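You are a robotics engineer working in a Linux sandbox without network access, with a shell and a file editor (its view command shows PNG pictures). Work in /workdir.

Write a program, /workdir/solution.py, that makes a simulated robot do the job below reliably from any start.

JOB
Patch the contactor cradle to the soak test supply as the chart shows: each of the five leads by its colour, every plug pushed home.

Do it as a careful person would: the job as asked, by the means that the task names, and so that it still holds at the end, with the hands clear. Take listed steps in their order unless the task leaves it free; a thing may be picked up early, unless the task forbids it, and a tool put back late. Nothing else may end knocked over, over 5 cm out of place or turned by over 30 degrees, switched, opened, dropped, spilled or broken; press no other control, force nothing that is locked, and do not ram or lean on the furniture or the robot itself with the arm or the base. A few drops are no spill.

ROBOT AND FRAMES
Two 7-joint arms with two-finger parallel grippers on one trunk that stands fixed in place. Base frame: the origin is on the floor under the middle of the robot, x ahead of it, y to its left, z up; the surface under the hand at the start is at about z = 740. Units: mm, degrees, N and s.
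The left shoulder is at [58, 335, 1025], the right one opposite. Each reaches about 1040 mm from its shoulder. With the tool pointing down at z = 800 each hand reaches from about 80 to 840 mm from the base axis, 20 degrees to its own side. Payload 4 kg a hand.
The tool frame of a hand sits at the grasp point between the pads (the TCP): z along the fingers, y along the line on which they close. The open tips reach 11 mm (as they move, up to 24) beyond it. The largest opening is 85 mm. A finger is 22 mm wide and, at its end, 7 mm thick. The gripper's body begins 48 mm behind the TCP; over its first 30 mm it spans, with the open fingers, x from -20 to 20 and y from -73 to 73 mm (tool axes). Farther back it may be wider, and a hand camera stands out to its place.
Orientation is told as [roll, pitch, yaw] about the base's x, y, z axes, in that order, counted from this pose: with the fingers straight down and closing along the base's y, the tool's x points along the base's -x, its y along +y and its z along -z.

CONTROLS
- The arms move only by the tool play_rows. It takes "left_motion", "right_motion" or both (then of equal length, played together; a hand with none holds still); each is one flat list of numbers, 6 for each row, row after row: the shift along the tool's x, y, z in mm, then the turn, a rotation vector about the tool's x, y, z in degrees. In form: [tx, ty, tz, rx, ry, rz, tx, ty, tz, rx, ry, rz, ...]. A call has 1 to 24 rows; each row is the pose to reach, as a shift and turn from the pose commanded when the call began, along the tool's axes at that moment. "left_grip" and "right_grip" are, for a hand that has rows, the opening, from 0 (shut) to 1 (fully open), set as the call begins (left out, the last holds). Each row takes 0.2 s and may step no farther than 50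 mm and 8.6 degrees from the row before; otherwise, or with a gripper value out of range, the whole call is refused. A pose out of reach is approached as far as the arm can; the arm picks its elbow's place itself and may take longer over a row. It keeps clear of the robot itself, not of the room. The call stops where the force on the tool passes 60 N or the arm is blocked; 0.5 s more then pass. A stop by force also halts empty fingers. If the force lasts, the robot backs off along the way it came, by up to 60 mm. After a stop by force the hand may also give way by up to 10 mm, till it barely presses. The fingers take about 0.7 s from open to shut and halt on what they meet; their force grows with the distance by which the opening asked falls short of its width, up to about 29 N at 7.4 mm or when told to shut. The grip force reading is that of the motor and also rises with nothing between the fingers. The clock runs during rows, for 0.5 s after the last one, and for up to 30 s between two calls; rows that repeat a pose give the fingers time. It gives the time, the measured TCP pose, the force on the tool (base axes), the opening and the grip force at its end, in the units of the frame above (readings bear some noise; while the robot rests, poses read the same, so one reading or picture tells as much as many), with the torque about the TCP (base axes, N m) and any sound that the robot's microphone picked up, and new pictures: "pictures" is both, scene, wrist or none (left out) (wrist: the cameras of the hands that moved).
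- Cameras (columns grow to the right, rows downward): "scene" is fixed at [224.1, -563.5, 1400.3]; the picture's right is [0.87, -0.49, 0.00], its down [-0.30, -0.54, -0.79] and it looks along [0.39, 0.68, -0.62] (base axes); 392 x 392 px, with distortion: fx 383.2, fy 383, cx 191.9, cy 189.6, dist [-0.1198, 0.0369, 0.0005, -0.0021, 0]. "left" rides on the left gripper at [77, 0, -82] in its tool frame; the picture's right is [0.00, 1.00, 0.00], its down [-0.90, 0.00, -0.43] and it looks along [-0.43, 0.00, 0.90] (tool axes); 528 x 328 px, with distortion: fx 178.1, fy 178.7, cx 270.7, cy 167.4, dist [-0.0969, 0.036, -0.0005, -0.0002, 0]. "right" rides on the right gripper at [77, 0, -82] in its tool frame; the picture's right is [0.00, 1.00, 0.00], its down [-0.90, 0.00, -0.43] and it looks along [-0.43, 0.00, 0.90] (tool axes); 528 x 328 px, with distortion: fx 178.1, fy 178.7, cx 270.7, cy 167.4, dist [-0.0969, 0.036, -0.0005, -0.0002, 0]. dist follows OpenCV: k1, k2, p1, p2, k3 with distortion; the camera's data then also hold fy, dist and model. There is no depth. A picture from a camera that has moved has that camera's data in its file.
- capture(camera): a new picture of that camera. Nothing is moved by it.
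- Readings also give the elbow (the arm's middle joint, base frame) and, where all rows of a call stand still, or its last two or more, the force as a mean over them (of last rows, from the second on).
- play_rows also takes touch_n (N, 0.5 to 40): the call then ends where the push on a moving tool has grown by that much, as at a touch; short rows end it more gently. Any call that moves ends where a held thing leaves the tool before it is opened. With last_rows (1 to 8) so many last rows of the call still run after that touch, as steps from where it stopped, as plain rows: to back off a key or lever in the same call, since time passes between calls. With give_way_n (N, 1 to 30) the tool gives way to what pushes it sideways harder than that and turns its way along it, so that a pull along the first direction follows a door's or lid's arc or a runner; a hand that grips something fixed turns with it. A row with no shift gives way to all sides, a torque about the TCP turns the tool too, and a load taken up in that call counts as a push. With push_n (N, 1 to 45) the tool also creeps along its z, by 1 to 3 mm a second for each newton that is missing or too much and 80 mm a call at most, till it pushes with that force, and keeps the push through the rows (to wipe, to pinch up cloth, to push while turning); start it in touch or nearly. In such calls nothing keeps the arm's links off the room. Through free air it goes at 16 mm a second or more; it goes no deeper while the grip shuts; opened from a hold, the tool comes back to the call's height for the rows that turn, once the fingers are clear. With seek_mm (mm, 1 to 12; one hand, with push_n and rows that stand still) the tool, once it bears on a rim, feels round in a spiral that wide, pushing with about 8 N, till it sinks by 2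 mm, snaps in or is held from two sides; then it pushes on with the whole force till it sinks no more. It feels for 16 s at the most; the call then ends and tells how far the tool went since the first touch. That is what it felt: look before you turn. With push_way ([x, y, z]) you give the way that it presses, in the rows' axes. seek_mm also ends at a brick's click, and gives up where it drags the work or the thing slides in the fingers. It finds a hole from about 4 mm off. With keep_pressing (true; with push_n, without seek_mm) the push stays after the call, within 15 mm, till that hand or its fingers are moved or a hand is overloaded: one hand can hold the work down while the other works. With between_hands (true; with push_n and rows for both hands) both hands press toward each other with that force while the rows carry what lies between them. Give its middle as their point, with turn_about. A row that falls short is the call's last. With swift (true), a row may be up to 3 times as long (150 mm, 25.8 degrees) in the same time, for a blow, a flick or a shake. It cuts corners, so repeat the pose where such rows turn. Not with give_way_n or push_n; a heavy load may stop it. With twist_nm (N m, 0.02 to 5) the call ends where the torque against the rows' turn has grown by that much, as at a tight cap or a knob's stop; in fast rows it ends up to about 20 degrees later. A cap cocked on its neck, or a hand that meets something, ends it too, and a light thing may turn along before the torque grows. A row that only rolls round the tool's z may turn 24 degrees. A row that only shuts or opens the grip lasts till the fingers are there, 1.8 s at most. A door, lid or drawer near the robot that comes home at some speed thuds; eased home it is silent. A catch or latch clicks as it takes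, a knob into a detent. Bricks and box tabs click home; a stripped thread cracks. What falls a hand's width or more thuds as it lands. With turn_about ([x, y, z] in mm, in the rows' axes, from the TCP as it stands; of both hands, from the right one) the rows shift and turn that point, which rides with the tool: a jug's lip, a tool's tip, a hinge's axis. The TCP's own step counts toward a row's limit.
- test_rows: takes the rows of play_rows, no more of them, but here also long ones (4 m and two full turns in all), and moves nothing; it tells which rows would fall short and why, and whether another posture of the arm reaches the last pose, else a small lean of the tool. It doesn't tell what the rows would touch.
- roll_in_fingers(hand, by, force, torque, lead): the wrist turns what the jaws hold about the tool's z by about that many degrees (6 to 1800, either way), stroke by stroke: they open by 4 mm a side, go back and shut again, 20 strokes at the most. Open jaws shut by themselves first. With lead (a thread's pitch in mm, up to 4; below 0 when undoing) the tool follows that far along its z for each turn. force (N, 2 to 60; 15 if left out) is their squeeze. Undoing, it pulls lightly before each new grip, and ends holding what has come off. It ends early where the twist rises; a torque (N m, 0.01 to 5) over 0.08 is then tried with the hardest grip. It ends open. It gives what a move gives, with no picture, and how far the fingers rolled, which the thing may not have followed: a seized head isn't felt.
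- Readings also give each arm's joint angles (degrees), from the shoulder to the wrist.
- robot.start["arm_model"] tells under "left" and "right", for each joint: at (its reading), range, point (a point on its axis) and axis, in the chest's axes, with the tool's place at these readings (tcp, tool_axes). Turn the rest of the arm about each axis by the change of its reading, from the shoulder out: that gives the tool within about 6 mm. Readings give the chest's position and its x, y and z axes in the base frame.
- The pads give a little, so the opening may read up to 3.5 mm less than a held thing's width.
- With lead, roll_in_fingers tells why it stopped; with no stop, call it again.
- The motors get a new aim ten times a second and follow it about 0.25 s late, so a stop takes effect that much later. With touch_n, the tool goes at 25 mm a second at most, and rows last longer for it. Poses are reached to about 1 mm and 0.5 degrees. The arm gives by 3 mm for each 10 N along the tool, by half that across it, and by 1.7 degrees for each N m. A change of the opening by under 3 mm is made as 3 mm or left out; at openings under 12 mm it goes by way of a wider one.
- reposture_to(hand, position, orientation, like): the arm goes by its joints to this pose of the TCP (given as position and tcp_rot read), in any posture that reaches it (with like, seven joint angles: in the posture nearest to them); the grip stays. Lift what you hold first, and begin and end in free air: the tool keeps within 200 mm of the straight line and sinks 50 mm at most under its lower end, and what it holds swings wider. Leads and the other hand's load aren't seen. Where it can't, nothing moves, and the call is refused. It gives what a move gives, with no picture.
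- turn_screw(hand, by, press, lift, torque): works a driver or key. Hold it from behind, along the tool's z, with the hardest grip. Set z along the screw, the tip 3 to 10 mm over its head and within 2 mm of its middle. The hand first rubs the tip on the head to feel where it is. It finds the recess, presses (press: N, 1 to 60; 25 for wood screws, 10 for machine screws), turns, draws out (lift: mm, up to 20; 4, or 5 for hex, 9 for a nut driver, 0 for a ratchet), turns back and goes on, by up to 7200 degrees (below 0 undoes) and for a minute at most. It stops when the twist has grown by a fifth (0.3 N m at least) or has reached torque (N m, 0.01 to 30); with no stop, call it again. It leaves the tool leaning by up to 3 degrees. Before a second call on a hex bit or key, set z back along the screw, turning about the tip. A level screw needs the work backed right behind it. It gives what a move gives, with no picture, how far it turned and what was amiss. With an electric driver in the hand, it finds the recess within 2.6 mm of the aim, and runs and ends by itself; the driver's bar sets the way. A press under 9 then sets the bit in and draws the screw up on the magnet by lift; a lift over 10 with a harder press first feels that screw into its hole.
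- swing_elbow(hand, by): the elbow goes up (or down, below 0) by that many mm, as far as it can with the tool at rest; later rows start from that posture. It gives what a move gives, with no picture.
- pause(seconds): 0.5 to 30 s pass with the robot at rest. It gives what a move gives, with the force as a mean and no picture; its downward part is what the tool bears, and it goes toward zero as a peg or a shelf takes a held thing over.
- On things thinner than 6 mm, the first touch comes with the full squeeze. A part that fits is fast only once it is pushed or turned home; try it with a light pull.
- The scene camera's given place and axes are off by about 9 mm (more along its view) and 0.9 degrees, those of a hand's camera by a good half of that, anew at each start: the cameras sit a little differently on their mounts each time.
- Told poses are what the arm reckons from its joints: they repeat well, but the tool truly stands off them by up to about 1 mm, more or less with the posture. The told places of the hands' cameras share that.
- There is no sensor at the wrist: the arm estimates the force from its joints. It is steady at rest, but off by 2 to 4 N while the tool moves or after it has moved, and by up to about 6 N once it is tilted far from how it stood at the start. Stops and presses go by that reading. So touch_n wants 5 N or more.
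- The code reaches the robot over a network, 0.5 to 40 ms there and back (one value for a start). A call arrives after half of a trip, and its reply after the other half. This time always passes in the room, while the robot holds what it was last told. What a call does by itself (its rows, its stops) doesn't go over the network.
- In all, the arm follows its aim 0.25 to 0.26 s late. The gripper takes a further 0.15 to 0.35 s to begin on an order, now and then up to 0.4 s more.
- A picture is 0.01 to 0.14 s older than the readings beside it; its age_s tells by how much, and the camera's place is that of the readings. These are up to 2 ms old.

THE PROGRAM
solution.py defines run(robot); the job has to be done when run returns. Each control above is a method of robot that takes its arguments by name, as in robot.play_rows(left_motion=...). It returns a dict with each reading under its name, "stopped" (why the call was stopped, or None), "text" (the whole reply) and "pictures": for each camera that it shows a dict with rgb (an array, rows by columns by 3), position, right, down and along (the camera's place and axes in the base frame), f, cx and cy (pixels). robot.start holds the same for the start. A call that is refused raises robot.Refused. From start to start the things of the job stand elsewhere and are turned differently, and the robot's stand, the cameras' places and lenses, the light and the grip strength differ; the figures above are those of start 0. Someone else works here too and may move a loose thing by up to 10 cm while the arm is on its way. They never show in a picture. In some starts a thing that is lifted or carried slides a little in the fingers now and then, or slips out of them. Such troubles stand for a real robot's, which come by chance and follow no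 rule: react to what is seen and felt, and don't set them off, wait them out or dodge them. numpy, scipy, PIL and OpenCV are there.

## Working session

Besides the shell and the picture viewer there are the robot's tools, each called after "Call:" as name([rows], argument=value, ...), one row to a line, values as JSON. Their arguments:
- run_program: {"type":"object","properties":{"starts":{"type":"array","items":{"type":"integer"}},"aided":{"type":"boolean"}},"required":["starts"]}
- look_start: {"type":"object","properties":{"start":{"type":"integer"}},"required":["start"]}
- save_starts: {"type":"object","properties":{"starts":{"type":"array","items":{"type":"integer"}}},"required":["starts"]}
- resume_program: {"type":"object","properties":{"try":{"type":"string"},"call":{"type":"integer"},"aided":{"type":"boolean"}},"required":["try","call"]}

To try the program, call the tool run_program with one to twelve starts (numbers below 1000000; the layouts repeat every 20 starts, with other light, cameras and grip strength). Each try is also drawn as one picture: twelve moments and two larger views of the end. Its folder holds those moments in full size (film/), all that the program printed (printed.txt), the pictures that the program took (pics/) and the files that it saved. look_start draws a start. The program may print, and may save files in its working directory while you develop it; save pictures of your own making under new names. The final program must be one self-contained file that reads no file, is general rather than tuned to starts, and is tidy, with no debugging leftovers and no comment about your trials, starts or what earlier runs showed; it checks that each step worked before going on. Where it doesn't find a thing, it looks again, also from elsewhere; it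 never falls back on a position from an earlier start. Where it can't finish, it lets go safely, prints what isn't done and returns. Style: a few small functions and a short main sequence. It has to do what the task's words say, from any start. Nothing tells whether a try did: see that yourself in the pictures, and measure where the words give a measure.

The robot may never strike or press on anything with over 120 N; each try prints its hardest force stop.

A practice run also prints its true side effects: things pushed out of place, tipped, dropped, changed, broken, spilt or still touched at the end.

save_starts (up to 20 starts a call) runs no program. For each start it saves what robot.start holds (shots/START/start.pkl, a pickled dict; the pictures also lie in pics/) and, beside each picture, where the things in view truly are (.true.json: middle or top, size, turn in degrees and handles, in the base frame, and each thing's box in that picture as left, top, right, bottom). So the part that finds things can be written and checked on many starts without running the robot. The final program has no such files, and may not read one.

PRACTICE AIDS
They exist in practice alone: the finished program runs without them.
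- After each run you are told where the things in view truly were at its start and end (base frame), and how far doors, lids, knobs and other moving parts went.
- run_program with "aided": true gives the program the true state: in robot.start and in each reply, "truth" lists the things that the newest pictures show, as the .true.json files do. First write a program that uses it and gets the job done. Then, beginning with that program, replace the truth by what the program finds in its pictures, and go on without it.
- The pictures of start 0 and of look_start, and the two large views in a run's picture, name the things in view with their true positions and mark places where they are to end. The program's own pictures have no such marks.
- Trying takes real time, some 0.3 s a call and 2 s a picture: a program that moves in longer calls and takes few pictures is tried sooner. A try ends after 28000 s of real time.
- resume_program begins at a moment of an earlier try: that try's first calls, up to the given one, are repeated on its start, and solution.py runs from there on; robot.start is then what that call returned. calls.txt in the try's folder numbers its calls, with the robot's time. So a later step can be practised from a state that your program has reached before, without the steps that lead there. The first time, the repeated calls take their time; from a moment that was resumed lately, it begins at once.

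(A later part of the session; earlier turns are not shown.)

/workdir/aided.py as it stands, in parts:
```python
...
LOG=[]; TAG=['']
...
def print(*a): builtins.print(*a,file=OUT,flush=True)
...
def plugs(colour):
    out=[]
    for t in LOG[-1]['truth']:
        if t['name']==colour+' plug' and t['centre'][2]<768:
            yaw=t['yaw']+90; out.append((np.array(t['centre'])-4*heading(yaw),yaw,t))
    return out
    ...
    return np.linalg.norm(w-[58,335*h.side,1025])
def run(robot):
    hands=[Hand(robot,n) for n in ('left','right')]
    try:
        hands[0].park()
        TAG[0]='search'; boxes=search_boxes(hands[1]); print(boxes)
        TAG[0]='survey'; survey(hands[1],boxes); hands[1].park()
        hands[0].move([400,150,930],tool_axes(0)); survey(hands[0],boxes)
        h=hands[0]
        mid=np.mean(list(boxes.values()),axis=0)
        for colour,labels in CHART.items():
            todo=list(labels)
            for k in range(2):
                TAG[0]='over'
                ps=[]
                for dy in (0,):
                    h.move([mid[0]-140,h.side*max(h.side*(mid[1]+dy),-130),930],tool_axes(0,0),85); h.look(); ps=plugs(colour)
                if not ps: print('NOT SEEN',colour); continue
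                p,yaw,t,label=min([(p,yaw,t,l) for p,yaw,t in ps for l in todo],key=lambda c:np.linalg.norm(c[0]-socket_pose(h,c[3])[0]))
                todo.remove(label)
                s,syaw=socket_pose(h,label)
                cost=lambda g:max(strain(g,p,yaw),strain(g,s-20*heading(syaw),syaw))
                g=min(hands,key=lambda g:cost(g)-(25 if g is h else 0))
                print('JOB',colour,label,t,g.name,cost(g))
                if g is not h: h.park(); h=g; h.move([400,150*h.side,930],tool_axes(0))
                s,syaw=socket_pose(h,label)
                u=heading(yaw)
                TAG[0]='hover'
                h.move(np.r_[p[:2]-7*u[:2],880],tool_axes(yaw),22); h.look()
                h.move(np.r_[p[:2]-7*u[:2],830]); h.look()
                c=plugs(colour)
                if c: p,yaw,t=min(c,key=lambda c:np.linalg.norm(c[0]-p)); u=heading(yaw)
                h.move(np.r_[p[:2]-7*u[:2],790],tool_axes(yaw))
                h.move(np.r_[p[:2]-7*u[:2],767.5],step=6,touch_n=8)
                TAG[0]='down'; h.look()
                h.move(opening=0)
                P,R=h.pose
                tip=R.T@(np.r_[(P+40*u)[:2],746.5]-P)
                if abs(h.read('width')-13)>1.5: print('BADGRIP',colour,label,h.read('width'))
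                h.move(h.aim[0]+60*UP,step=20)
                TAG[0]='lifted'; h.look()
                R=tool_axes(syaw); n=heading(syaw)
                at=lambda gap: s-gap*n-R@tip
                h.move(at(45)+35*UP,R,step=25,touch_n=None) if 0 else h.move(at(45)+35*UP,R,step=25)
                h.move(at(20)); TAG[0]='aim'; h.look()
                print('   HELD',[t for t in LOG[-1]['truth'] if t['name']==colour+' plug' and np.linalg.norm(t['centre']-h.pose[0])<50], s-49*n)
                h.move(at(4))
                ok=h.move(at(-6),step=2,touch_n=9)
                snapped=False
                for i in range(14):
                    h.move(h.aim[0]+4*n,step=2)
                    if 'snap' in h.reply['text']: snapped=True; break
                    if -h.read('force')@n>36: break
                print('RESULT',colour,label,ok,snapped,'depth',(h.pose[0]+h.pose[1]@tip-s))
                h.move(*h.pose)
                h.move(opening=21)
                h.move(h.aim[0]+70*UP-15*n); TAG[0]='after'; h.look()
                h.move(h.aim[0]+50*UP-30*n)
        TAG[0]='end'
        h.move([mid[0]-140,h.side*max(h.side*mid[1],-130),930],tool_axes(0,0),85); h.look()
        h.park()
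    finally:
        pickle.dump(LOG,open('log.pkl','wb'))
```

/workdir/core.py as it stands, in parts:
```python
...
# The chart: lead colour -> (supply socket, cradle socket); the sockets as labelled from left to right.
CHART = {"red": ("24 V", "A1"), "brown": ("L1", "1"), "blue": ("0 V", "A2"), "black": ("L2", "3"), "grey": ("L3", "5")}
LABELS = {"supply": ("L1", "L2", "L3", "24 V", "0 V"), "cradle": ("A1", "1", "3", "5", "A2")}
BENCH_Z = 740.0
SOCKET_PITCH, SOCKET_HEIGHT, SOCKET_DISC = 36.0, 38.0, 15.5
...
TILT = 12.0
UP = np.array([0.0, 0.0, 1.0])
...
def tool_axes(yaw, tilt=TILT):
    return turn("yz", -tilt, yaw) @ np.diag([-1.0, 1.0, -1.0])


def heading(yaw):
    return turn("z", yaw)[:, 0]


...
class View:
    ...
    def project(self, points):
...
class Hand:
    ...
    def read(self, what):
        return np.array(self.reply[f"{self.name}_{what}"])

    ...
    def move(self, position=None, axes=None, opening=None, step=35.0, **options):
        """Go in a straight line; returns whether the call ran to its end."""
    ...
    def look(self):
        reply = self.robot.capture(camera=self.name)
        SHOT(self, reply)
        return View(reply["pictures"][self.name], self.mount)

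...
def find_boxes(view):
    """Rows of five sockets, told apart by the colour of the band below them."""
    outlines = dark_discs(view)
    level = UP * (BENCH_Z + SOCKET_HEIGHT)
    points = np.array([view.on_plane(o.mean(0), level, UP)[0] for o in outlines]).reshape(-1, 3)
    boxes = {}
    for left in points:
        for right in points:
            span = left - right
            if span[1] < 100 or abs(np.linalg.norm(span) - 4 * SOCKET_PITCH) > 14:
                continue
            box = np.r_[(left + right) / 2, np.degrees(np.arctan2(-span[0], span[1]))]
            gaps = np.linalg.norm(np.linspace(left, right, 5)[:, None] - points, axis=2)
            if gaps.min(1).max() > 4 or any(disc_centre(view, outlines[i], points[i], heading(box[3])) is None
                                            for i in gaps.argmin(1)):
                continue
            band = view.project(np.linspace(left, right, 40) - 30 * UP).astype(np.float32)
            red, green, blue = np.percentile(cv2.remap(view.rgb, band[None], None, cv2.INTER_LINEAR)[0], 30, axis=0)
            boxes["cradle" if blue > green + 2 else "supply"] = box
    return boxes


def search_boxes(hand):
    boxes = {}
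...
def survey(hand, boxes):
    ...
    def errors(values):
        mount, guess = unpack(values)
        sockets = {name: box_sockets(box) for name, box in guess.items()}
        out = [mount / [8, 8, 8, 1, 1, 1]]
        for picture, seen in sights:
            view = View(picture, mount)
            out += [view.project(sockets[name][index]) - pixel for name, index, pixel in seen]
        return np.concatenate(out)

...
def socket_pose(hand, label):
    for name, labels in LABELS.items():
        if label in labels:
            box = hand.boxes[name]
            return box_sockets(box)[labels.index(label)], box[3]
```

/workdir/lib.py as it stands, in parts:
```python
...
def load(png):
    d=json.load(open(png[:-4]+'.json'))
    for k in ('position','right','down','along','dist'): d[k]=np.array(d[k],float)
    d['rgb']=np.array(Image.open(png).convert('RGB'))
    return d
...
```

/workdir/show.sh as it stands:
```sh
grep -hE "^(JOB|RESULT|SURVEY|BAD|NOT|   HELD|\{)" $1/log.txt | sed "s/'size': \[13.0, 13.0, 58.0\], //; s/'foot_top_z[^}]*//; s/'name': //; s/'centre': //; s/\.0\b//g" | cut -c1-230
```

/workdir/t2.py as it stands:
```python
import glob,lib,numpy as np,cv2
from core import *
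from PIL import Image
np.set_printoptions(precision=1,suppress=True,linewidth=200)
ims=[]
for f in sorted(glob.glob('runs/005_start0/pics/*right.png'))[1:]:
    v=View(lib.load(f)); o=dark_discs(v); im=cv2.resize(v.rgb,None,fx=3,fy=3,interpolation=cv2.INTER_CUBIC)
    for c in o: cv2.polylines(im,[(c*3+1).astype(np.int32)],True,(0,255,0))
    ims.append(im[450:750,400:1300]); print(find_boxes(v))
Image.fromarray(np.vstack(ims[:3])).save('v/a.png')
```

Call:
run_program(starts=[0], aided=true)

```text
start 0: the program crashed; ended at 14 s after 14 calls; force stops 0; side effects: none; picture: runs/006_start0/film.png
truly, at the start (base frame, mm): brown lead middle [340.0, -3.0, 743.0]; brown plug middle [451.0, 64.0, 746.0], turned -69.0 degrees; brown plug middle [468.0, 19.0, 746.0], turned -69.0 degrees; black lead middle [325.0, -160.0, 744.0]; black plug middle [451.0, -127.0, 747.0], turned -86.0 degrees; black plug middle [455.0, -174.0, 746.0], turned -86.0 degrees; grey lead middle [481.0, 217.0, 744.0]; grey plug middle [570.0, 313.0, 746.0], turned -54.0 degrees; grey plug middle [599.0, 274.0, 746.0], turned -54.0 degrees; red lead middle [414.0, 162.0, 743.0]; red plug middle [540.0, 195.0, 747.0], turned -85.0 degrees; red plug middle [544.0, 148.0, 746.0], turned -85.0 degrees; blue lead middle [395.0, -96.0, 743.0]; blue plug middle [524.0, -45.0, 746.0], turned -77.0 degrees; blue plug middle [517.0, -95.0, 746.0], turned -76.0 degrees; grease pen middle [610.0, -270.0, 795.0], turned -90.0 degrees
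truly, at the end (base frame, mm): brown lead middle [340.0, -3.0, 743.0]; brown plug middle [451.0, 64.0, 746.0], turned -69.0 degrees; brown plug middle [468.0, 19.0, 746.0], turned -69.0 degrees; black lead middle [325.0, -160.0, 744.0]; black plug middle [451.0, -127.0, 747.0], turned -86.0 degrees; black plug middle [455.0, -174.0, 746.0], turned -86.0 degrees; grey lead middle [481.0, 217.0, 744.0]; grey plug middle [570.0, 313.0, 746.0], turned -54.0 degrees; grey plug middle [599.0, 274.0, 746.0], turned -54.0 degrees; red lead middle [414.0, 162.0, 743.0]; red plug middle [540.0, 195.0, 747.0], turned -85.0 degrees; red plug middle [544.0, 148.0, 746.0], turned -85.0 degrees; blue lead middle [395.0, -96.0, 743.0]; blue plug middle [524.0, -45.0, 746.0], turned -77.0 degrees; blue plug middle [517.0, -95.0, 746.0], turned -76.0 degrees; black thumb nut middle [440.0, 539.0, 855.0], turned -90.0 degrees
Traceback (most recent call last):
  File "solution.py", line 243, in run
    TAG[0]='search'; boxes=search_boxes(hands[1]); print(boxes)
                           ~~~~~~~~~~~~^^^^^^^^^^
  File "solution.py", line 168, in search_boxes
    raise Trouble("the sockets were not found")
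<run_path>.Trouble: the sockets were not found
```

```bash
cd /workdir; sh show.sh runs/006_start0
```

```text
(no output)
```

```bash
cd /workdir; python3 - <<'E'
s=open('core.py').read()
a=s.index("            band = view"); b=s.index("    return boxes\n\n\ndef search")
s=s[:a]+'''            top = view.project(np.linspace(left, right, 40) + 32 * UP + 15 * heading(box[3])).astype(np.float32)
            _, green, blue = np.median(cv2.remap(view.rgb, top[None], None, cv2.INTER_LINEAR)[0], axis=0)
            boxes["cradle" if blue > 1.1 * green else "supply"] = box
'''+s[b:]
s=s.replace("the colour of the band below them","the colour of the box's top")
open('core.py','w').write(s)
E
sed -i 's/005_start0/006_start0/' t2.py; python3 t2.py; cat core.py aided.py > solution.py
```

```text
{'cradle': array([592.8, -69.4, 778. ,   0.7]), 'supply': array([590. , 137.4, 778. ,   0.8])}
{'cradle': array([589.8, -71.4, 778. ,   0.6]), 'supply': array([587.5, 133.1, 778. ,   0.7])}
{'cradle': array([592.9, -66.9, 778. ,   0.6]), 'supply': array([590.7, 140.6, 778. ,   0.7])}
{'cradle': array([591.3, -68.5, 778. ,   0.7]), 'supply': array([588.3, 137.8, 778. ,   0.8])}
{'supply': array([589.4, 136.3, 778. ,   0.5]), 'cradle': array([591.3, -69.6, 778. ,   0.5])}
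{'cradle': array([592.3, -67.6, 778. ,   0.6]), 'supply': array([590.1, 139.3, 778. ,   0.5])}
```

Call:
run_program(starts=[0], aided=true)

```text
start 0: the program ran to its end; ended at 343 s after 342 calls; force stops 0; side effects: none; picture: runs/007_start0/film.png
truly, at the start (base frame, mm): brown lead middle [340.0, -3.0, 743.0]; brown plug middle [451.0, 64.0, 746.0], turned -69.0 degrees; brown plug middle [468.0, 19.0, 746.0], turned -69.0 degrees; black lead middle [325.0, -160.0, 744.0]; black plug middle [451.0, -127.0, 747.0], turned -86.0 degrees; black plug middle [455.0, -174.0, 746.0], turned -86.0 degrees; grey lead middle [481.0, 217.0, 744.0]; grey plug middle [570.0, 313.0, 746.0], turned -54.0 degrees; grey plug middle [599.0, 274.0, 746.0], turned -54.0 degrees; red lead middle [414.0, 162.0, 743.0]; red plug middle [540.0, 195.0, 747.0], turned -85.0 degrees; red plug middle [544.0, 148.0, 746.0], turned -85.0 degrees; blue lead middle [395.0, -96.0, 743.0]; blue plug middle [524.0, -45.0, 746.0], turned -77.0 degrees; blue plug middle [517.0, -95.0, 746.0], turned -76.0 degrees; grease pen middle [610.0, -270.0, 795.0], turned -90.0 degrees
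truly, at the end (base frame, mm): brown lead middle [469.0, 90.0, 757.0]; brown plug middle [578.0, 212.0, 778.0], turned -89.0 degrees; brown plug middle [582.0, -33.0, 778.0], turned -91.0 degrees; black lead middle [486.0, 27.0, 759.0]; black plug middle [581.0, -70.0, 778.0], turned -90.0 degrees; black plug middle [561.0, 158.0, 752.0], turned -46.0 degrees; grey lead middle [540.0, 215.0, 748.0]; grey plug middle [565.0, 347.0, 746.0], turned -18.0 degrees; grey plug middle [631.0, 302.0, 750.0], turned -54.0 degrees; red lead middle [562.0, 130.0, 775.0]; red plug middle [581.0, 3.0, 778.0], turned -91.0 degrees; red plug middle [581.0, 104.0, 778.0], turned -90.0 degrees; blue lead middle [533.0, -46.0, 784.0]; blue plug middle [582.0, 122.0, 753.0], turned -10.0 degrees; blue plug middle [582.0, -142.0, 778.0], turned -90.0 degrees; black thumb nut middle [440.0, 539.0, 855.0], turned -90.0 degrees
```

```bash
cd /workdir; sh show.sh runs/007_start0
```

```text
{'cradle': array([591.3, -68.8, 778. ,   0.5]), 'supply': array([589. , 137.6, 778. ,   0.6])}
SURVEY right [-0.5  1.6 -2.1 -0.1 -0.1  0.3] {'cradle': array([594. , -69.6, 778.3,   0. ]), 'supply': array([594.3, 140.5, 777.9,   0.1])} [7, 6, 6, 6, 6, 6] 0.11816069182958128
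SURVEY left [7.6 5.4 7.7 0.  0.1 0.2] {'cradle': array([595.6, -67.7, 779.1,  -0.1]), 'supply': array([595.5, 142.1, 779.6,  -0. ])} [7, 7, 6, 6, 7, 6] 0.24924038105215018
JOB red 24 V {'red plug', [544, 148, 746], 'yaw': -85, 'tilt': 90, } left 513.4825751478022
   HELD [{'red plug', [546, 104, 779], 'yaw': -90, 'tilt': 90, }] [546.4 106.1 779.6]
RESULT red 24 V True True depth [14.2 -0.3 -1.9]
JOB red A1 {'red plug', [540, 196, 747], 'yaw': -87, 'tilt': 90, } left 566.3317371629578
   HELD [{'red plug', [547, 3, 779], 'yaw': -90, 'tilt': 90, }] [546.8   4.4 779.1]
RESULT red A1 True True depth [13.  -1.  -1.1]
JOB brown 1 {'brown plug', [468, 19, 746], 'yaw': -69, 'tilt': 90, } right 550.9631671297931
   HELD [{'brown plug', [546, -34, 778], 'yaw': -90, 'tilt': 90, }] [545.  -33.7 778.3]
RESULT brown 1 True True depth [16.4 -0.2 -0.5]
JOB brown L1 {'brown plug', [451, 64, 746], 'yaw': -69, 'tilt': 90, } left 474.1818573649909
   HELD [{'brown plug', [558, 212, 780], 'yaw': -91, 'tilt': 90, }] [546.5 214.1 779.6]
RESULT brown L1 False True depth [ 4.6 -1.2 -3.7]
JOB blue A2 {'blue plug', [517, -95, 746], 'yaw': -76, 'tilt': 90, } right 499.4153434984936
   HELD [{'blue plug', [545, -142, 779], 'yaw': -90, 'tilt': 90, }] [ 545.1 -141.7  778.3]
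RESULT blue A2 True True depth [17.2  0.  -0.4]
JOB blue 0 V {'blue plug', [527, -43, 746], 'yaw': -71, 'tilt': 90, } left 570.635175528447
   HELD [{'blue plug', [547, 69, 778], 'yaw': -90, 'tilt': 74, }] [546.4  70.1 779.6]
RESULT blue 0 V False False depth [24.2 -1.2  0.8]
JOB black 3 {'black plug', [452, -127, 746], 'yaw': -83, 'tilt': 90, } right 531.9024059571778
   HELD [{'black plug', [545, -69, 779], 'yaw': -90, 'tilt': 90, }] [545.  -69.7 778.3]
RESULT black 3 True True depth [15.4 -0.4 -0.4]
JOB black L2 {'black plug', [465, -189, 746], 'yaw': -137, 'tilt': 90, } left 596.9918972220258
   HELD [{'black plug', [546, 177, 781], 'yaw': -91, 'tilt': 90, }] [546.5 178.1 779.6]
RESULT black L2 False False depth [24.  -0.6 -7.9]
JOB grey L3 {'grey plug', [689, 347, 746], 'yaw': -47, 'tilt': 90, } left 583.6494173503936
   HELD [] [546.5 142.1 779.6]
RESULT grey L3 True False depth [21.9  3.5 -2. ]
JOB grey 5 {'grey plug', [608, 319, 749], 'yaw': -39, 'tilt': 90, } left 635.240463425649
   HELD [] [ 546.5 -103.6  779.1]
RESULT grey 5 True False depth [18.1 20.6 -0.7]
```

```bash
cd /workdir; cat > sheet.py <<'E'
import sys,pickle,cv2,numpy as np
from PIL import Image
# sheet.py run scale cols selector...   selector: tag or index or a-b
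L=pickle.load(open(sys.argv[1]+'/log.pkl','rb')); s=float(sys.argv[2]); cols=int(sys.argv[3])
idx=[]
for a in sys.argv[4:]:
    if a[0].isdigit():
        r=[int(x) for x in a.split('-')]; idx+=range(r[0],min(r[-1]+1,len(L)))
    else: idx+=[i for i,e in enumerate(L) if e['tag']==a]
ims=[]
for i in idx:
    im=cv2.resize(L[i]['pic']['rgb'],None,fx=s,fy=s,interpolation=cv2.INTER_CUBIC)[::-1,::-1].copy()
    im=im[int(45*s):].copy()
    cv2.putText(im,f"{i} {L[i]['tag']}",(4,16),0,0.55,(0,255,0),2); ims.append(im)
while len(ims)%cols: ims.append(ims[0]*0)
Image.fromarray(np.vstack([np.hstack(ims[i:i+cols]) for i in range(0,len(ims),cols)])).save('v/a.png')
E
python3 sheet.py runs/007_start0 1.1 3 over end
```

```text
(no output)
```

View /workdir/v/a.png

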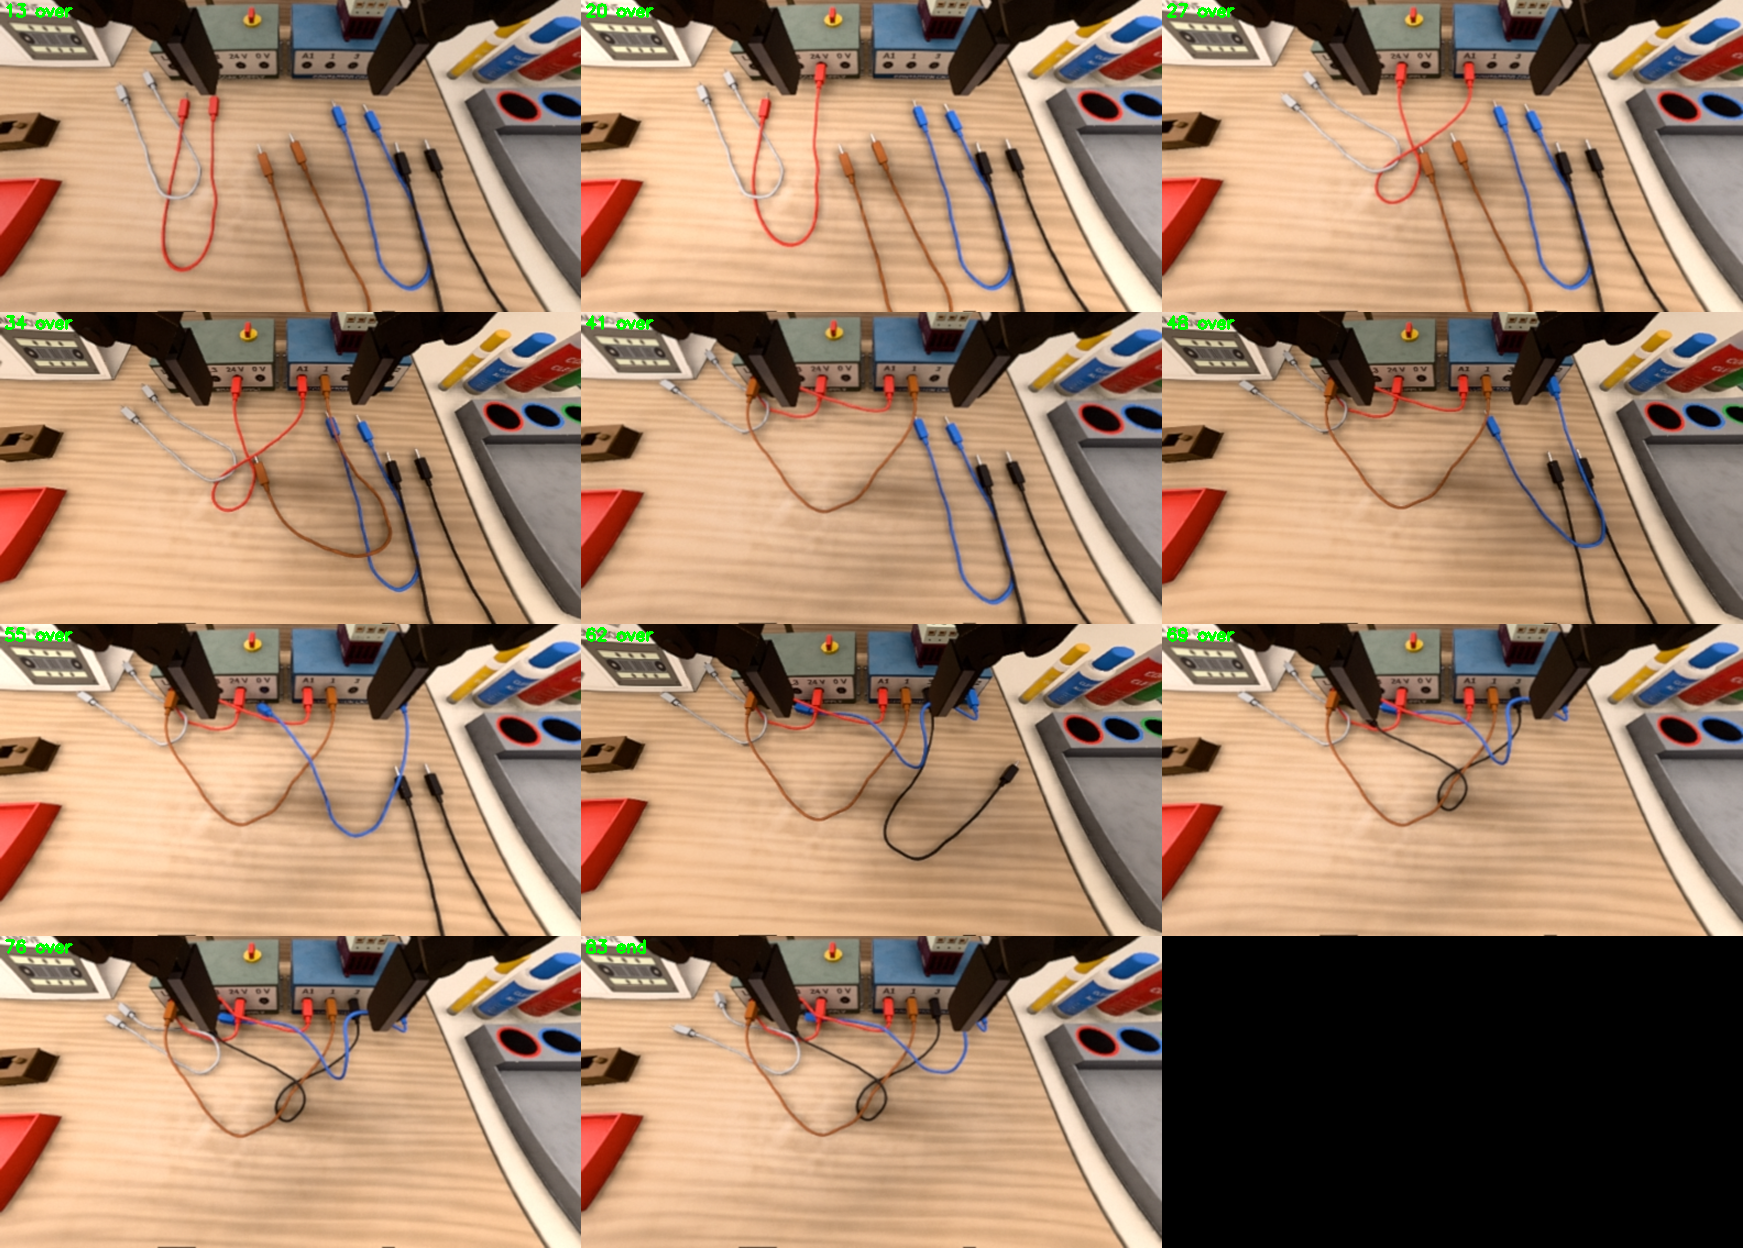

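```bash
cd /workdir; python3 sheet.py runs/007_start0 1.1 3 37-39 51-53 58-60 65-67; grep -A22 "JOB brown L1" runs/007_start0/log.txt | cut -c1-170 | tail -14;  grep -A19 "JOB black L2" runs/007_start0/log.txt | cut -c1-170 | tail -12
```

```text
  l 123s [440.7  60.1 827.5] -> [440.4  60.3 828.4] [ -0.1 -11.8  21. ] F [ 0.1  0.3 -0.5] w 13.3 29.1  
  l 125s [510.4 214.  836.4] -> [510.7 213.1 836.2] [ -0.2 -11.8  -0.1] F [-1.3 -0.9  0.8] w 13.3 28.9  
  l 126s [535.4 214.  801.4] -> [535.7 213.5 801.6] [ -0.1 -11.8   0. ] F [-0.1 -1.8  0.5] w 13.3 28.7  
   HELD [{'name': 'brown plug', 'centre': [558.0, 212.0, 780.0], 'size': [13.0, 13.0, 58.0], 'yaw': -91.0, 'tilt': 90, 'foot_top_z': [773.0, 787.0]}] [546.5 214.1 779.6]
  l 126s [551.4 214.  801.4] -> [550.  213.7 800.6] [ -0.1 -11.4   0. ] F [-5.4  0.2 -1.6] w 12.7 28.7  
  l 128s [561.4 214.  801.4] -> [556.  213.7 800.5] [ -0.2 -11.4   0. ] F [-1.5 -0.5 -2.1] w 12.7 29.4 stopped in row 6 (left hand): the force on the tool changed by as m
  l 129s [560.  213.7 800.5] -> [556.  213.6 800.4] [  0.1 -11.5   0. ] F [-10.6   1.4   0.3] w 12.7 28.3  
  l 130s [564.  213.7 800.5] -> [556.8 213.5 800.8] [  0.1 -11.2   0. ] F [-15.7   0.9   1.6] w 12.7 29.0  
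  l 131s [568.  213.7 800.5] -> [558.4 213.1 800.6] [  0.2 -11.    0. ] F [-19.2   0.7   2.3] w 13.3 28.7  
  l 132s [572.  213.7 800.5] -> [558.8 212.9 800.2] [  0.2 -10.5  -0.1] F [-25.2   0.9   3.7] w 13.3 28.7  
  l 133s [576.  213.7 800.5] -> [560.8 212.6 799. ] [  0.2 -10.1   0. ] F [-28.4   1.7   3.6] w 13.3 28.3  ['heard: snap']
RESULT brown L1 False True depth [ 4.6 -1.2 -3.7]
  l 134s [560.8 212.6 799. ] -> [558.9 212.5 798.8] [  0.5 -10.4   0. ] F [-3.5  0.3 -2.6] w 13.3 28.6  
  l 135s [560.8 212.6 799. ] -> [560.4 212.2 800.3] [  0.3 -10.8   0.1] F [-0.2 -1.   0.6] w 21.3 0.1  
  l 252s [ 457.5 -181.   767.5] -> [ 457.5 -180.9  767.7] [  0.5 -12.2 -47. ] F [-0.3 -0.3  0.5] w 13.3 29.3  
  l 254s [ 457.5 -181.   827.5] -> [ 457.  -180.6  828.6] [  0.4 -12.2 -47. ] F [-0.1 -1.3 -0.8] w 13.3 28.5  
  l 257s [510.5 178.4 836. ] -> [510.6 177.9 837.7] [ -0.1 -12.3  -0.3] F [ 0.5 -0.9  0.5] w 12.7 28.7  
  l 258s [535.5 178.3 801. ] -> [535.2 178.5 802.2] [  0.  -12.2  -0.4] F [0.7 0.8 0.2] w 12.7 28.5  
   HELD [{'name': 'black plug', 'centre': [546.0, 177.0, 781.0], 'size': [13.0, 13.0, 58.0], 'yaw': -91.0, 'tilt': 90, 'foot_top_z': [774.0, 788.0]}] [546.5 178.1 779.6]
  l 259s [551.5 178.3 801. ] -> [552.  178.8 801.9] [  0.  -12.3   0. ] F [-0.4 -0.3 -0.6] w 12.7 29.5  
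  l 260s [561.5 178.3 801. ] -> [555.1 178.7 802.5] [  0.2 -12.   -0.1] F [-0.4  0.4 -0.4] w 12.7 28.6 stopped in row 6 (left hand): the force on the tool changed by as m
  l 261s [559.1 178.7 802.5] -> [555.2 178.2 802.3] [  0.  -11.9  -0.1] F [-7.6  0.9  0.6] w 12.7 29.1  
  l 262s [563.1 178.7 802.5] -> [555.5 178.2 802.6] [  0.1 -11.6   0. ] F [-14.8   2.1   3.3] w 12.7 28.6  
  l 263s [567.1 178.7 802.5] -> [555.6 178.1 802.7] [  0.2 -11.4  -0.1] F [-21.8   2.7   6.8] w 12.7 29.0  
  l 264s [571.1 178.7 802.5] -> [556.1 177.8 801.6] [  0.3 -10.8  -0.2] F [-27.9   3.2   6.4] w 13.3 29.1  
  l 265s [575.1 178.7 802.5] -> [557.8 177.9 799.2] [  0.3 -10.4  -0.3] F [-30.4   2.1   4.2] w 13.3 28.6  
```

View /workdir/v/a.png

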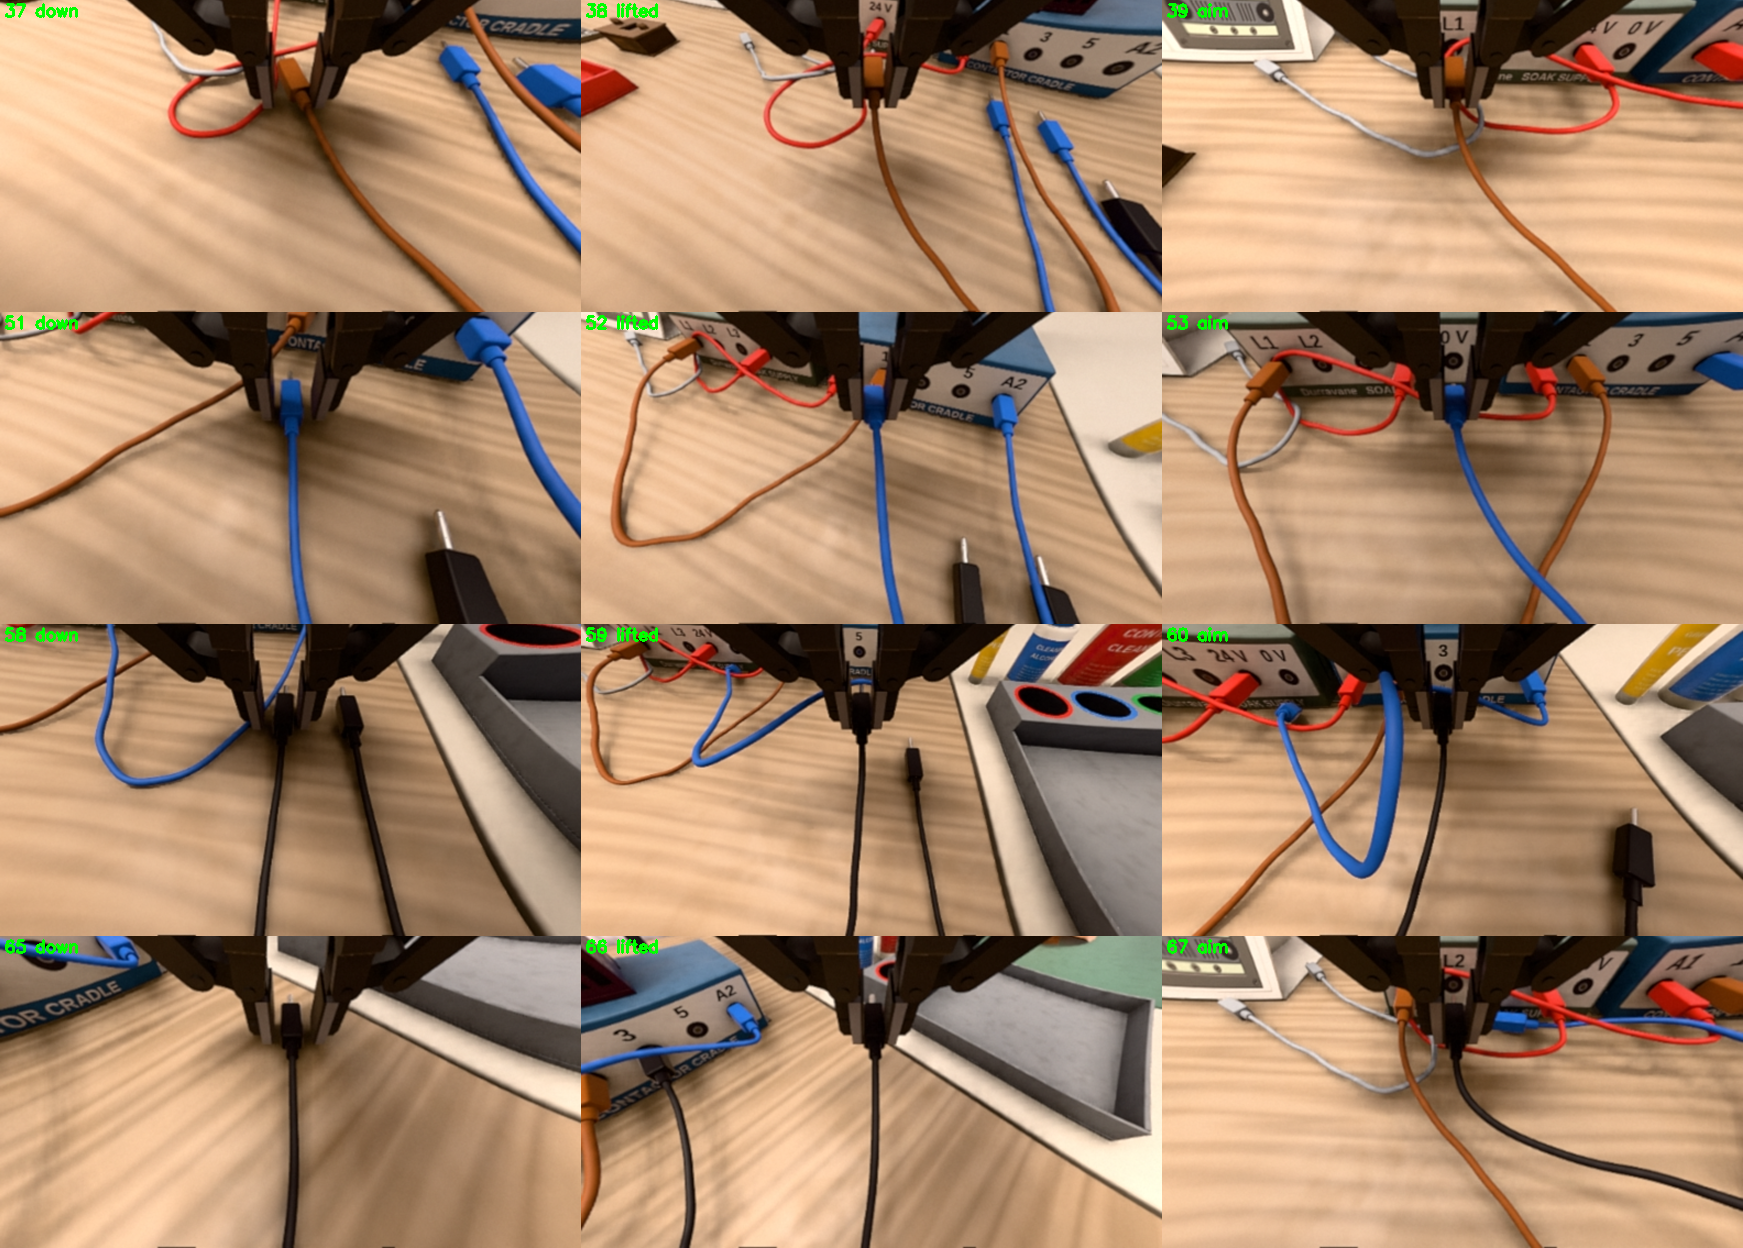

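```bash
cd /workdir; python3 - <<'E'
s=open('core.py').read()
s=s.replace('CHART = {"red": ("24 V", "A1"), "brown": ("L1", "1"), ','CHART = {"brown": ("L1", "1"), "red": ("24 V", "A1"), ')
s=s.replace("out = [mount / [8, 8, 8, 1, 1, 1]]","out = [mount / [30, 30, 30, 3, 3, 3], [box[2] - BENCH_Z - SOCKET_HEIGHT for box in guess.values()]]")
open('core.py','w').write(s)
s=open('aided.py').read()
a=s.index("                for dy in (0,):"); b=s.index("                todo.remove(label)")
s=s[:a]+'''                h.move([mid[0]-120,h.side*max(h.side*mid[1],-130),950],tool_axes(0,5),85); h.look(); ps=plugs(colour)
                if not ps: print('NOT SEEN',colour); continue
                ps.sort(key=lambda c:-c[0][1])
                if len(ps)==2 and len(todo)==2:
                    ss=[socket_pose(h,l)[0] for l in todo]
                    cost=[np.linalg.norm(ps[i][0]-ss[i])+(1000 if (ss[i][1]-ps[1-i][0][1])*(1-2*i)<20 else 0) for i in (0,1)]
                    i=int(np.argmin(cost)); p,yaw,t=ps[i]; label=todo[i]
                else: p,yaw,t=ps[0]; label=todo[0]
'''+s[b:]
s=s.replace("                h.move(h.aim[0]+60*UP,step=20)\n","                TAG[0]='shut'; h.look()\n                h.move(h.aim[0]+3*UP-35*u,step=15)\n                h.move(h.aim[0]+60*UP,step=20)\n")
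s=s.replace("TAG[0]='lifted'; h.look()","TAG[0]='lifted'; h.look(); held(h,colour)")
a=s.index("                print('   HELD'"); b=s.index("                h.move(at(4))")
s=s[:a]+'''                q=held(h,colour)
                if q is None: h.move(h.aim[0]+80*UP-30*n); continue
                if np.abs(q[0]-tip).max()>2 or abs(q[1])>3:
                    tip=q[0]; R=tool_axes(syaw,np.clip(TILT+q[1],3,30)); h.move(at(20),R); h.look(); held(h,colour)
'''+s[b:]
s=s.replace("def run(robot)",'''def held(h,colour):
    P,R=h.pose
    for t in LOG[-1]['truth']:
        if t['name']==colour+' plug' and np.linalg.norm(t['centre']-P)<40:
            e=np.radians(t['tilt']-90); ax=heading(t['yaw']+90)*np.cos(e)+UP*np.sin(e)
            tip=R.T@(t['centre']+29*ax-P)
            print('   HELD',TAG[0],tool_axes(0)@tip,t['tilt'],h.read('width')); return tip,90-t['tilt']
    print('   HELD nothing')
def run(robot)''')
s=s.replace("h.move([mid[0]-140,h.side*max(h.side*mid[1],-130),930],tool_axes(0,0),85)","h.move([mid[0]-120,h.side*max(h.side*mid[1],-130),950],tool_axes(0,5),85)")
s=s.replace("print('JOB',colour,label,t,g.name,cost(g))","print('JOB',colour,label,t['centre'],yaw,t['tilt'],g.name,int(cost(g)))")
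s=s.replace("h.move(h.aim[0]+70*UP-15*n); TAG[0]='after'; h.look()","h.move(h.aim[0]+70*UP-15*n); TAG[0]='after'; h.look(); print('   HELD END',[t['centre']-s for t in LOG[-1]['truth'] if t['name']==colour+' plug' and np.linalg.norm(t['centre']-s)<40],h.read('force'))")
open('aided.py','w').write(s)
E
cat core.py aided.py > solution.py
```

```text
(no output)
```

Call:
run_program(starts=[0,5,13,16], aided=true)

```text
start 0: the program ran to its end; ended at 325 s after 324 calls; force stops 0; side effects: none; picture: runs/008_start0/film.png
truly, at the start (base frame, mm): brown lead middle [340.0, -3.0, 743.0]; brown plug middle [451.0, 64.0, 746.0], turned -69.0 degrees; brown plug middle [468.0, 19.0, 746.0], turned -69.0 degrees; black lead middle [325.0, -160.0, 744.0]; black plug middle [451.0, -127.0, 747.0], turned -86.0 degrees; black plug middle [455.0, -174.0, 746.0], turned -86.0 degrees; grey lead middle [481.0, 217.0, 744.0]; grey plug middle [570.0, 313.0, 746.0], turned -54.0 degrees; grey plug middle [599.0, 274.0, 746.0], turned -54.0 degrees; red lead middle [414.0, 162.0, 743.0]; red plug middle [540.0, 195.0, 747.0], turned -85.0 degrees; red plug middle [544.0, 148.0, 746.0], turned -85.0 degrees; blue lead middle [395.0, -96.0, 743.0]; blue plug middle [524.0, -45.0, 746.0], turned -77.0 degrees; blue plug middle [517.0, -95.0, 746.0], turned -76.0 degrees; grease pen middle [610.0, -270.0, 795.0], turned -90.0 degrees
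truly, at the end (base frame, mm): brown lead middle [490.0, 78.0, 765.0]; brown plug middle [581.0, 212.0, 778.0], turned -90.0 degrees; brown plug middle [582.0, -34.0, 778.0], turned -90.0 degrees; black lead middle [470.0, 54.0, 762.0]; black plug middle [582.0, 176.0, 778.0], turned -90.0 degrees; black plug middle [582.0, -70.0, 778.0], turned -90.0 degrees; grey lead middle [466.0, 121.0, 752.0]; grey plug middle [581.0, 140.0, 778.0], turned -90.0 degrees; grey plug middle [547.0, 225.0, 746.0], turned -39.0 degrees; red lead middle [457.0, 52.0, 756.0]; red plug middle [582.0, 104.0, 778.0], turned -90.0 degrees; red plug middle [582.0, 2.0, 778.0], turned -90.0 degrees; blue lead middle [464.0, -36.0, 759.0]; blue plug middle [582.0, 68.0, 778.0], turned -90.0 degrees; blue plug middle [581.0, -142.0, 778.0], turned -90.0 degrees; black thumb nut middle [440.0, 539.0, 855.0], turned -90.0 degrees

start 5: the program ran to its end; ended at 316 s after 313 calls; force stops 0; side effects: none; picture: runs/008_start5/film.png
truly, at the start (base frame, mm): brown lead middle [395.0, -101.0, 743.0]; brown plug middle [522.0, -71.0, 746.0], turned -87.0 degrees; brown plug middle [524.0, -119.0, 746.0], turned -87.0 degrees; black lead middle [382.0, -317.0, 744.0]; black plug middle [510.0, -301.0, 746.0], turned -91.0 degrees; black plug middle [510.0, -349.0, 746.0], turned -96.0 degrees; grey lead middle [468.0, 152.0, 743.0]; grey plug middle [598.0, 138.0, 746.0], turned -110.0 degrees; grey plug middle [582.0, 93.0, 746.0], turned -110.0 degrees; red lead middle [452.0, -31.0, 743.0]; red plug middle [574.0, 12.0, 746.0], turned -81.0 degrees; red plug middle [582.0, -35.0, 746.0], turned -81.0 degrees; blue lead middle [437.0, -251.0, 743.0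]; blue plug middle [550.0, -185.0, 746.0], turned -70.0 degrees; blue plug middle [565.0, -231.0, 746.0], turned -68.0 degrees; grease pen middle [660.0, -420.0, 795.0], turned -90.0 degrees
truly, at the end (base frame, mm): brown lead middle [466.0, 41.0, 749.0]; brown plug middle [632.0, 62.0, 778.0], turned -90.0 degrees; brown plug middle [469.0, -113.0, 746.0], turned -161.0 degrees; black lead middle [477.0, -86.0, 752.0]; black plug middle [626.0, 25.0, 778.0], turned -89.0 degrees; black plug middle [485.0, -286.0, 747.0], turned -164.0 degrees; grey lead middle [492.0, 42.0, 770.0]; grey plug middle [632.0, -10.0, 778.0], turned -90.0 degrees; grey plug middle [594.0, 83.0, 746.0], turned 121.0 degrees; red lead middle [497.0, -84.0, 755.0]; red plug middle [631.0, -46.0, 778.0], turned -91.0 degrees; red plug middle [615.0, -148.0, 746.0], turned -99.0 degrees; blue lead middle [511.0, -202.0, 751.0]; blue plug middle [619.0, -76.0, 747.0], turned -54.0 degrees; blue plug middle [632.0, -292.0, 778.0], turned -90.0 degrees; arc cover middle [490.0, 440.0, 841.0], turned -90.0 degrees

start 13: the program ran to its end; ended at 322 s after 312 calls; force stops 0; side effects: none; picture: runs/008_start13/film.png
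truly, at the start (base frame, mm): brown lead middle [473.0, 60.0, 744.0]; brown plug middle [590.0, 9.0, 746.0], turned -127.0 degrees; brown plug middle [566.0, -34.0, 746.0], turned -124.0 degrees; black lead middle [407.0, -272.0, 743.0]; black plug middle [512.0, -202.0, 746.0], turned -59.0 degrees; black plug middle [537.0, -243.0, 746.0], turned -59.0 degrees; grey lead middle [425.0, 184.0, 743.0]; grey plug middle [553.0, 210.0, 746.0], turned -89.0 degrees; grey plug middle [554.0, 162.0, 746.0], turned -90.0 degrees; red lead middle [437.0, 125.0, 745.0]; red plug middle [551.0, 139.0, 747.0], turned -110.0 degrees; red plug middle [573.0, 69.0, 747.0], turned -99.0 degrees; blue lead middle [453.0, -97.0, 743.0]; blue plug middle [583.0, -90.0, 746.0], turned -98.0 degrees; blue plug middle [576.0, -137.0, 746.0], turned -98.0 degrees; scrap tray middle [425.0, 360.0, 753.0], turned -90.0 degrees
truly, at the end (base frame, mm): brown lead middle [601.0, 16.0, 780.0]; brown plug middle [638.0, -10.0, 746.0], turned 78.0 degrees; brown plug middle [632.0, -83.0, 778.0], turned -91.0 degrees; black lead middle [485.0, -92.0, 752.0]; black plug middle [632.0, -120.0, 778.0], turned -90.0 degrees; black plug middle [522.0, -210.0, 746.0], turned -126.0 degrees; grey lead middle [482.0, -44.0, 751.0]; grey plug middle [503.0, 152.0, 746.0], turned -27.0 degrees; grey plug middle [632.0, -156.0, 778.0], turned -90.0 degrees; red lead middle [581.0, 28.0, 744.0]; red plug middle [569.0, 159.0, 746.0], turned -2.0 degrees; red plug middle [484.0, 79.0, 747.0], turned 80.0 degrees; blue lead middle [514.0, -88.0, 758.0]; blue plug middle [629.0, 18.0, 778.0], turned -90.0 degrees; blue plug middle [632.0, -192.0, 778.0], turned -90.0 degrees; cleaning caddy middle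 [475.0, -420.0, 759.0], turned -90.0 degrees

start 16: the program ran to its end; ended at 304 s after 318 calls; force stops 0; side effects: none; picture: runs/008_start16/film.png
truly, at the start (base frame, mm): brown lead middle [412.0, 80.0, 743.0]; brown plug middle [538.0, 112.0, 746.0], turned -86.0 degrees; brown plug middle [541.0, 64.0, 746.0], turned -86.0 degrees; black lead middle [379.0, -157.0, 743.0]; black plug middle [490.0, -102.0, 747.0], turned -80.0 degrees; black plug middle [511.0, -137.0, 746.0], turned -73.0 degrees; grey lead middle [406.0, 262.0, 744.0]; grey plug middle [521.0, 304.0, 746.0], turned -81.0 degrees; grey plug middle [541.0, 266.0, 746.0], turned -87.0 degrees; red lead middle [405.0, 229.0, 745.0]; red plug middle [545.0, 206.0, 746.0], turned -104.0 degrees; red plug middle [504.0, 165.0, 746.0], turned -105.0 degrees; blue lead middle [419.0, -77.0, 744.0]; blue plug middle [522.0, 6.0, 746.0], turned -62.0 degrees; blue plug middle [541.0, -37.0, 746.0], turned -60.0 degrees; grease pen middle [610.0, -220.0, 795.0], turned -90.0 degrees
truly, at the end (base frame, mm): brown lead middle [482.0, 128.0, 769.0]; brown plug middle [581.0, 262.0, 778.0], turned -91.0 degrees; brown plug middle [582.0, 16.0, 778.0], turned -90.0 degrees; black lead middle [473.0, 88.0, 759.0]; black plug middle [581.0, 226.0, 778.0], turned -89.0 degrees; black plug middle [581.0, -20.0, 778.0], turned -90.0 degrees; grey lead middle [447.0, 155.0, 763.0]; grey plug middle [582.0, 190.0, 778.0], turned -90.0 degrees; grey plug middle [540.0, 144.0, 753.0], turned -54.0 degrees; red lead middle [457.0, 106.0, 756.0]; red plug middle [582.0, 154.0, 778.0], turned -90.0 degrees; red plug middle [581.0, 52.0, 778.0], turned -90.0 degrees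; blue lead middle [446.0, 66.0, 752.0]; blue plug middle [582.0, 118.0, 778.0], turned -90.0 degrees; blue plug middle [535.0, -58.0, 746.0], turned -139.0 degrees; scrap tray middle [375.0, 460.0, 753.0], turned -90.0 degrees
```

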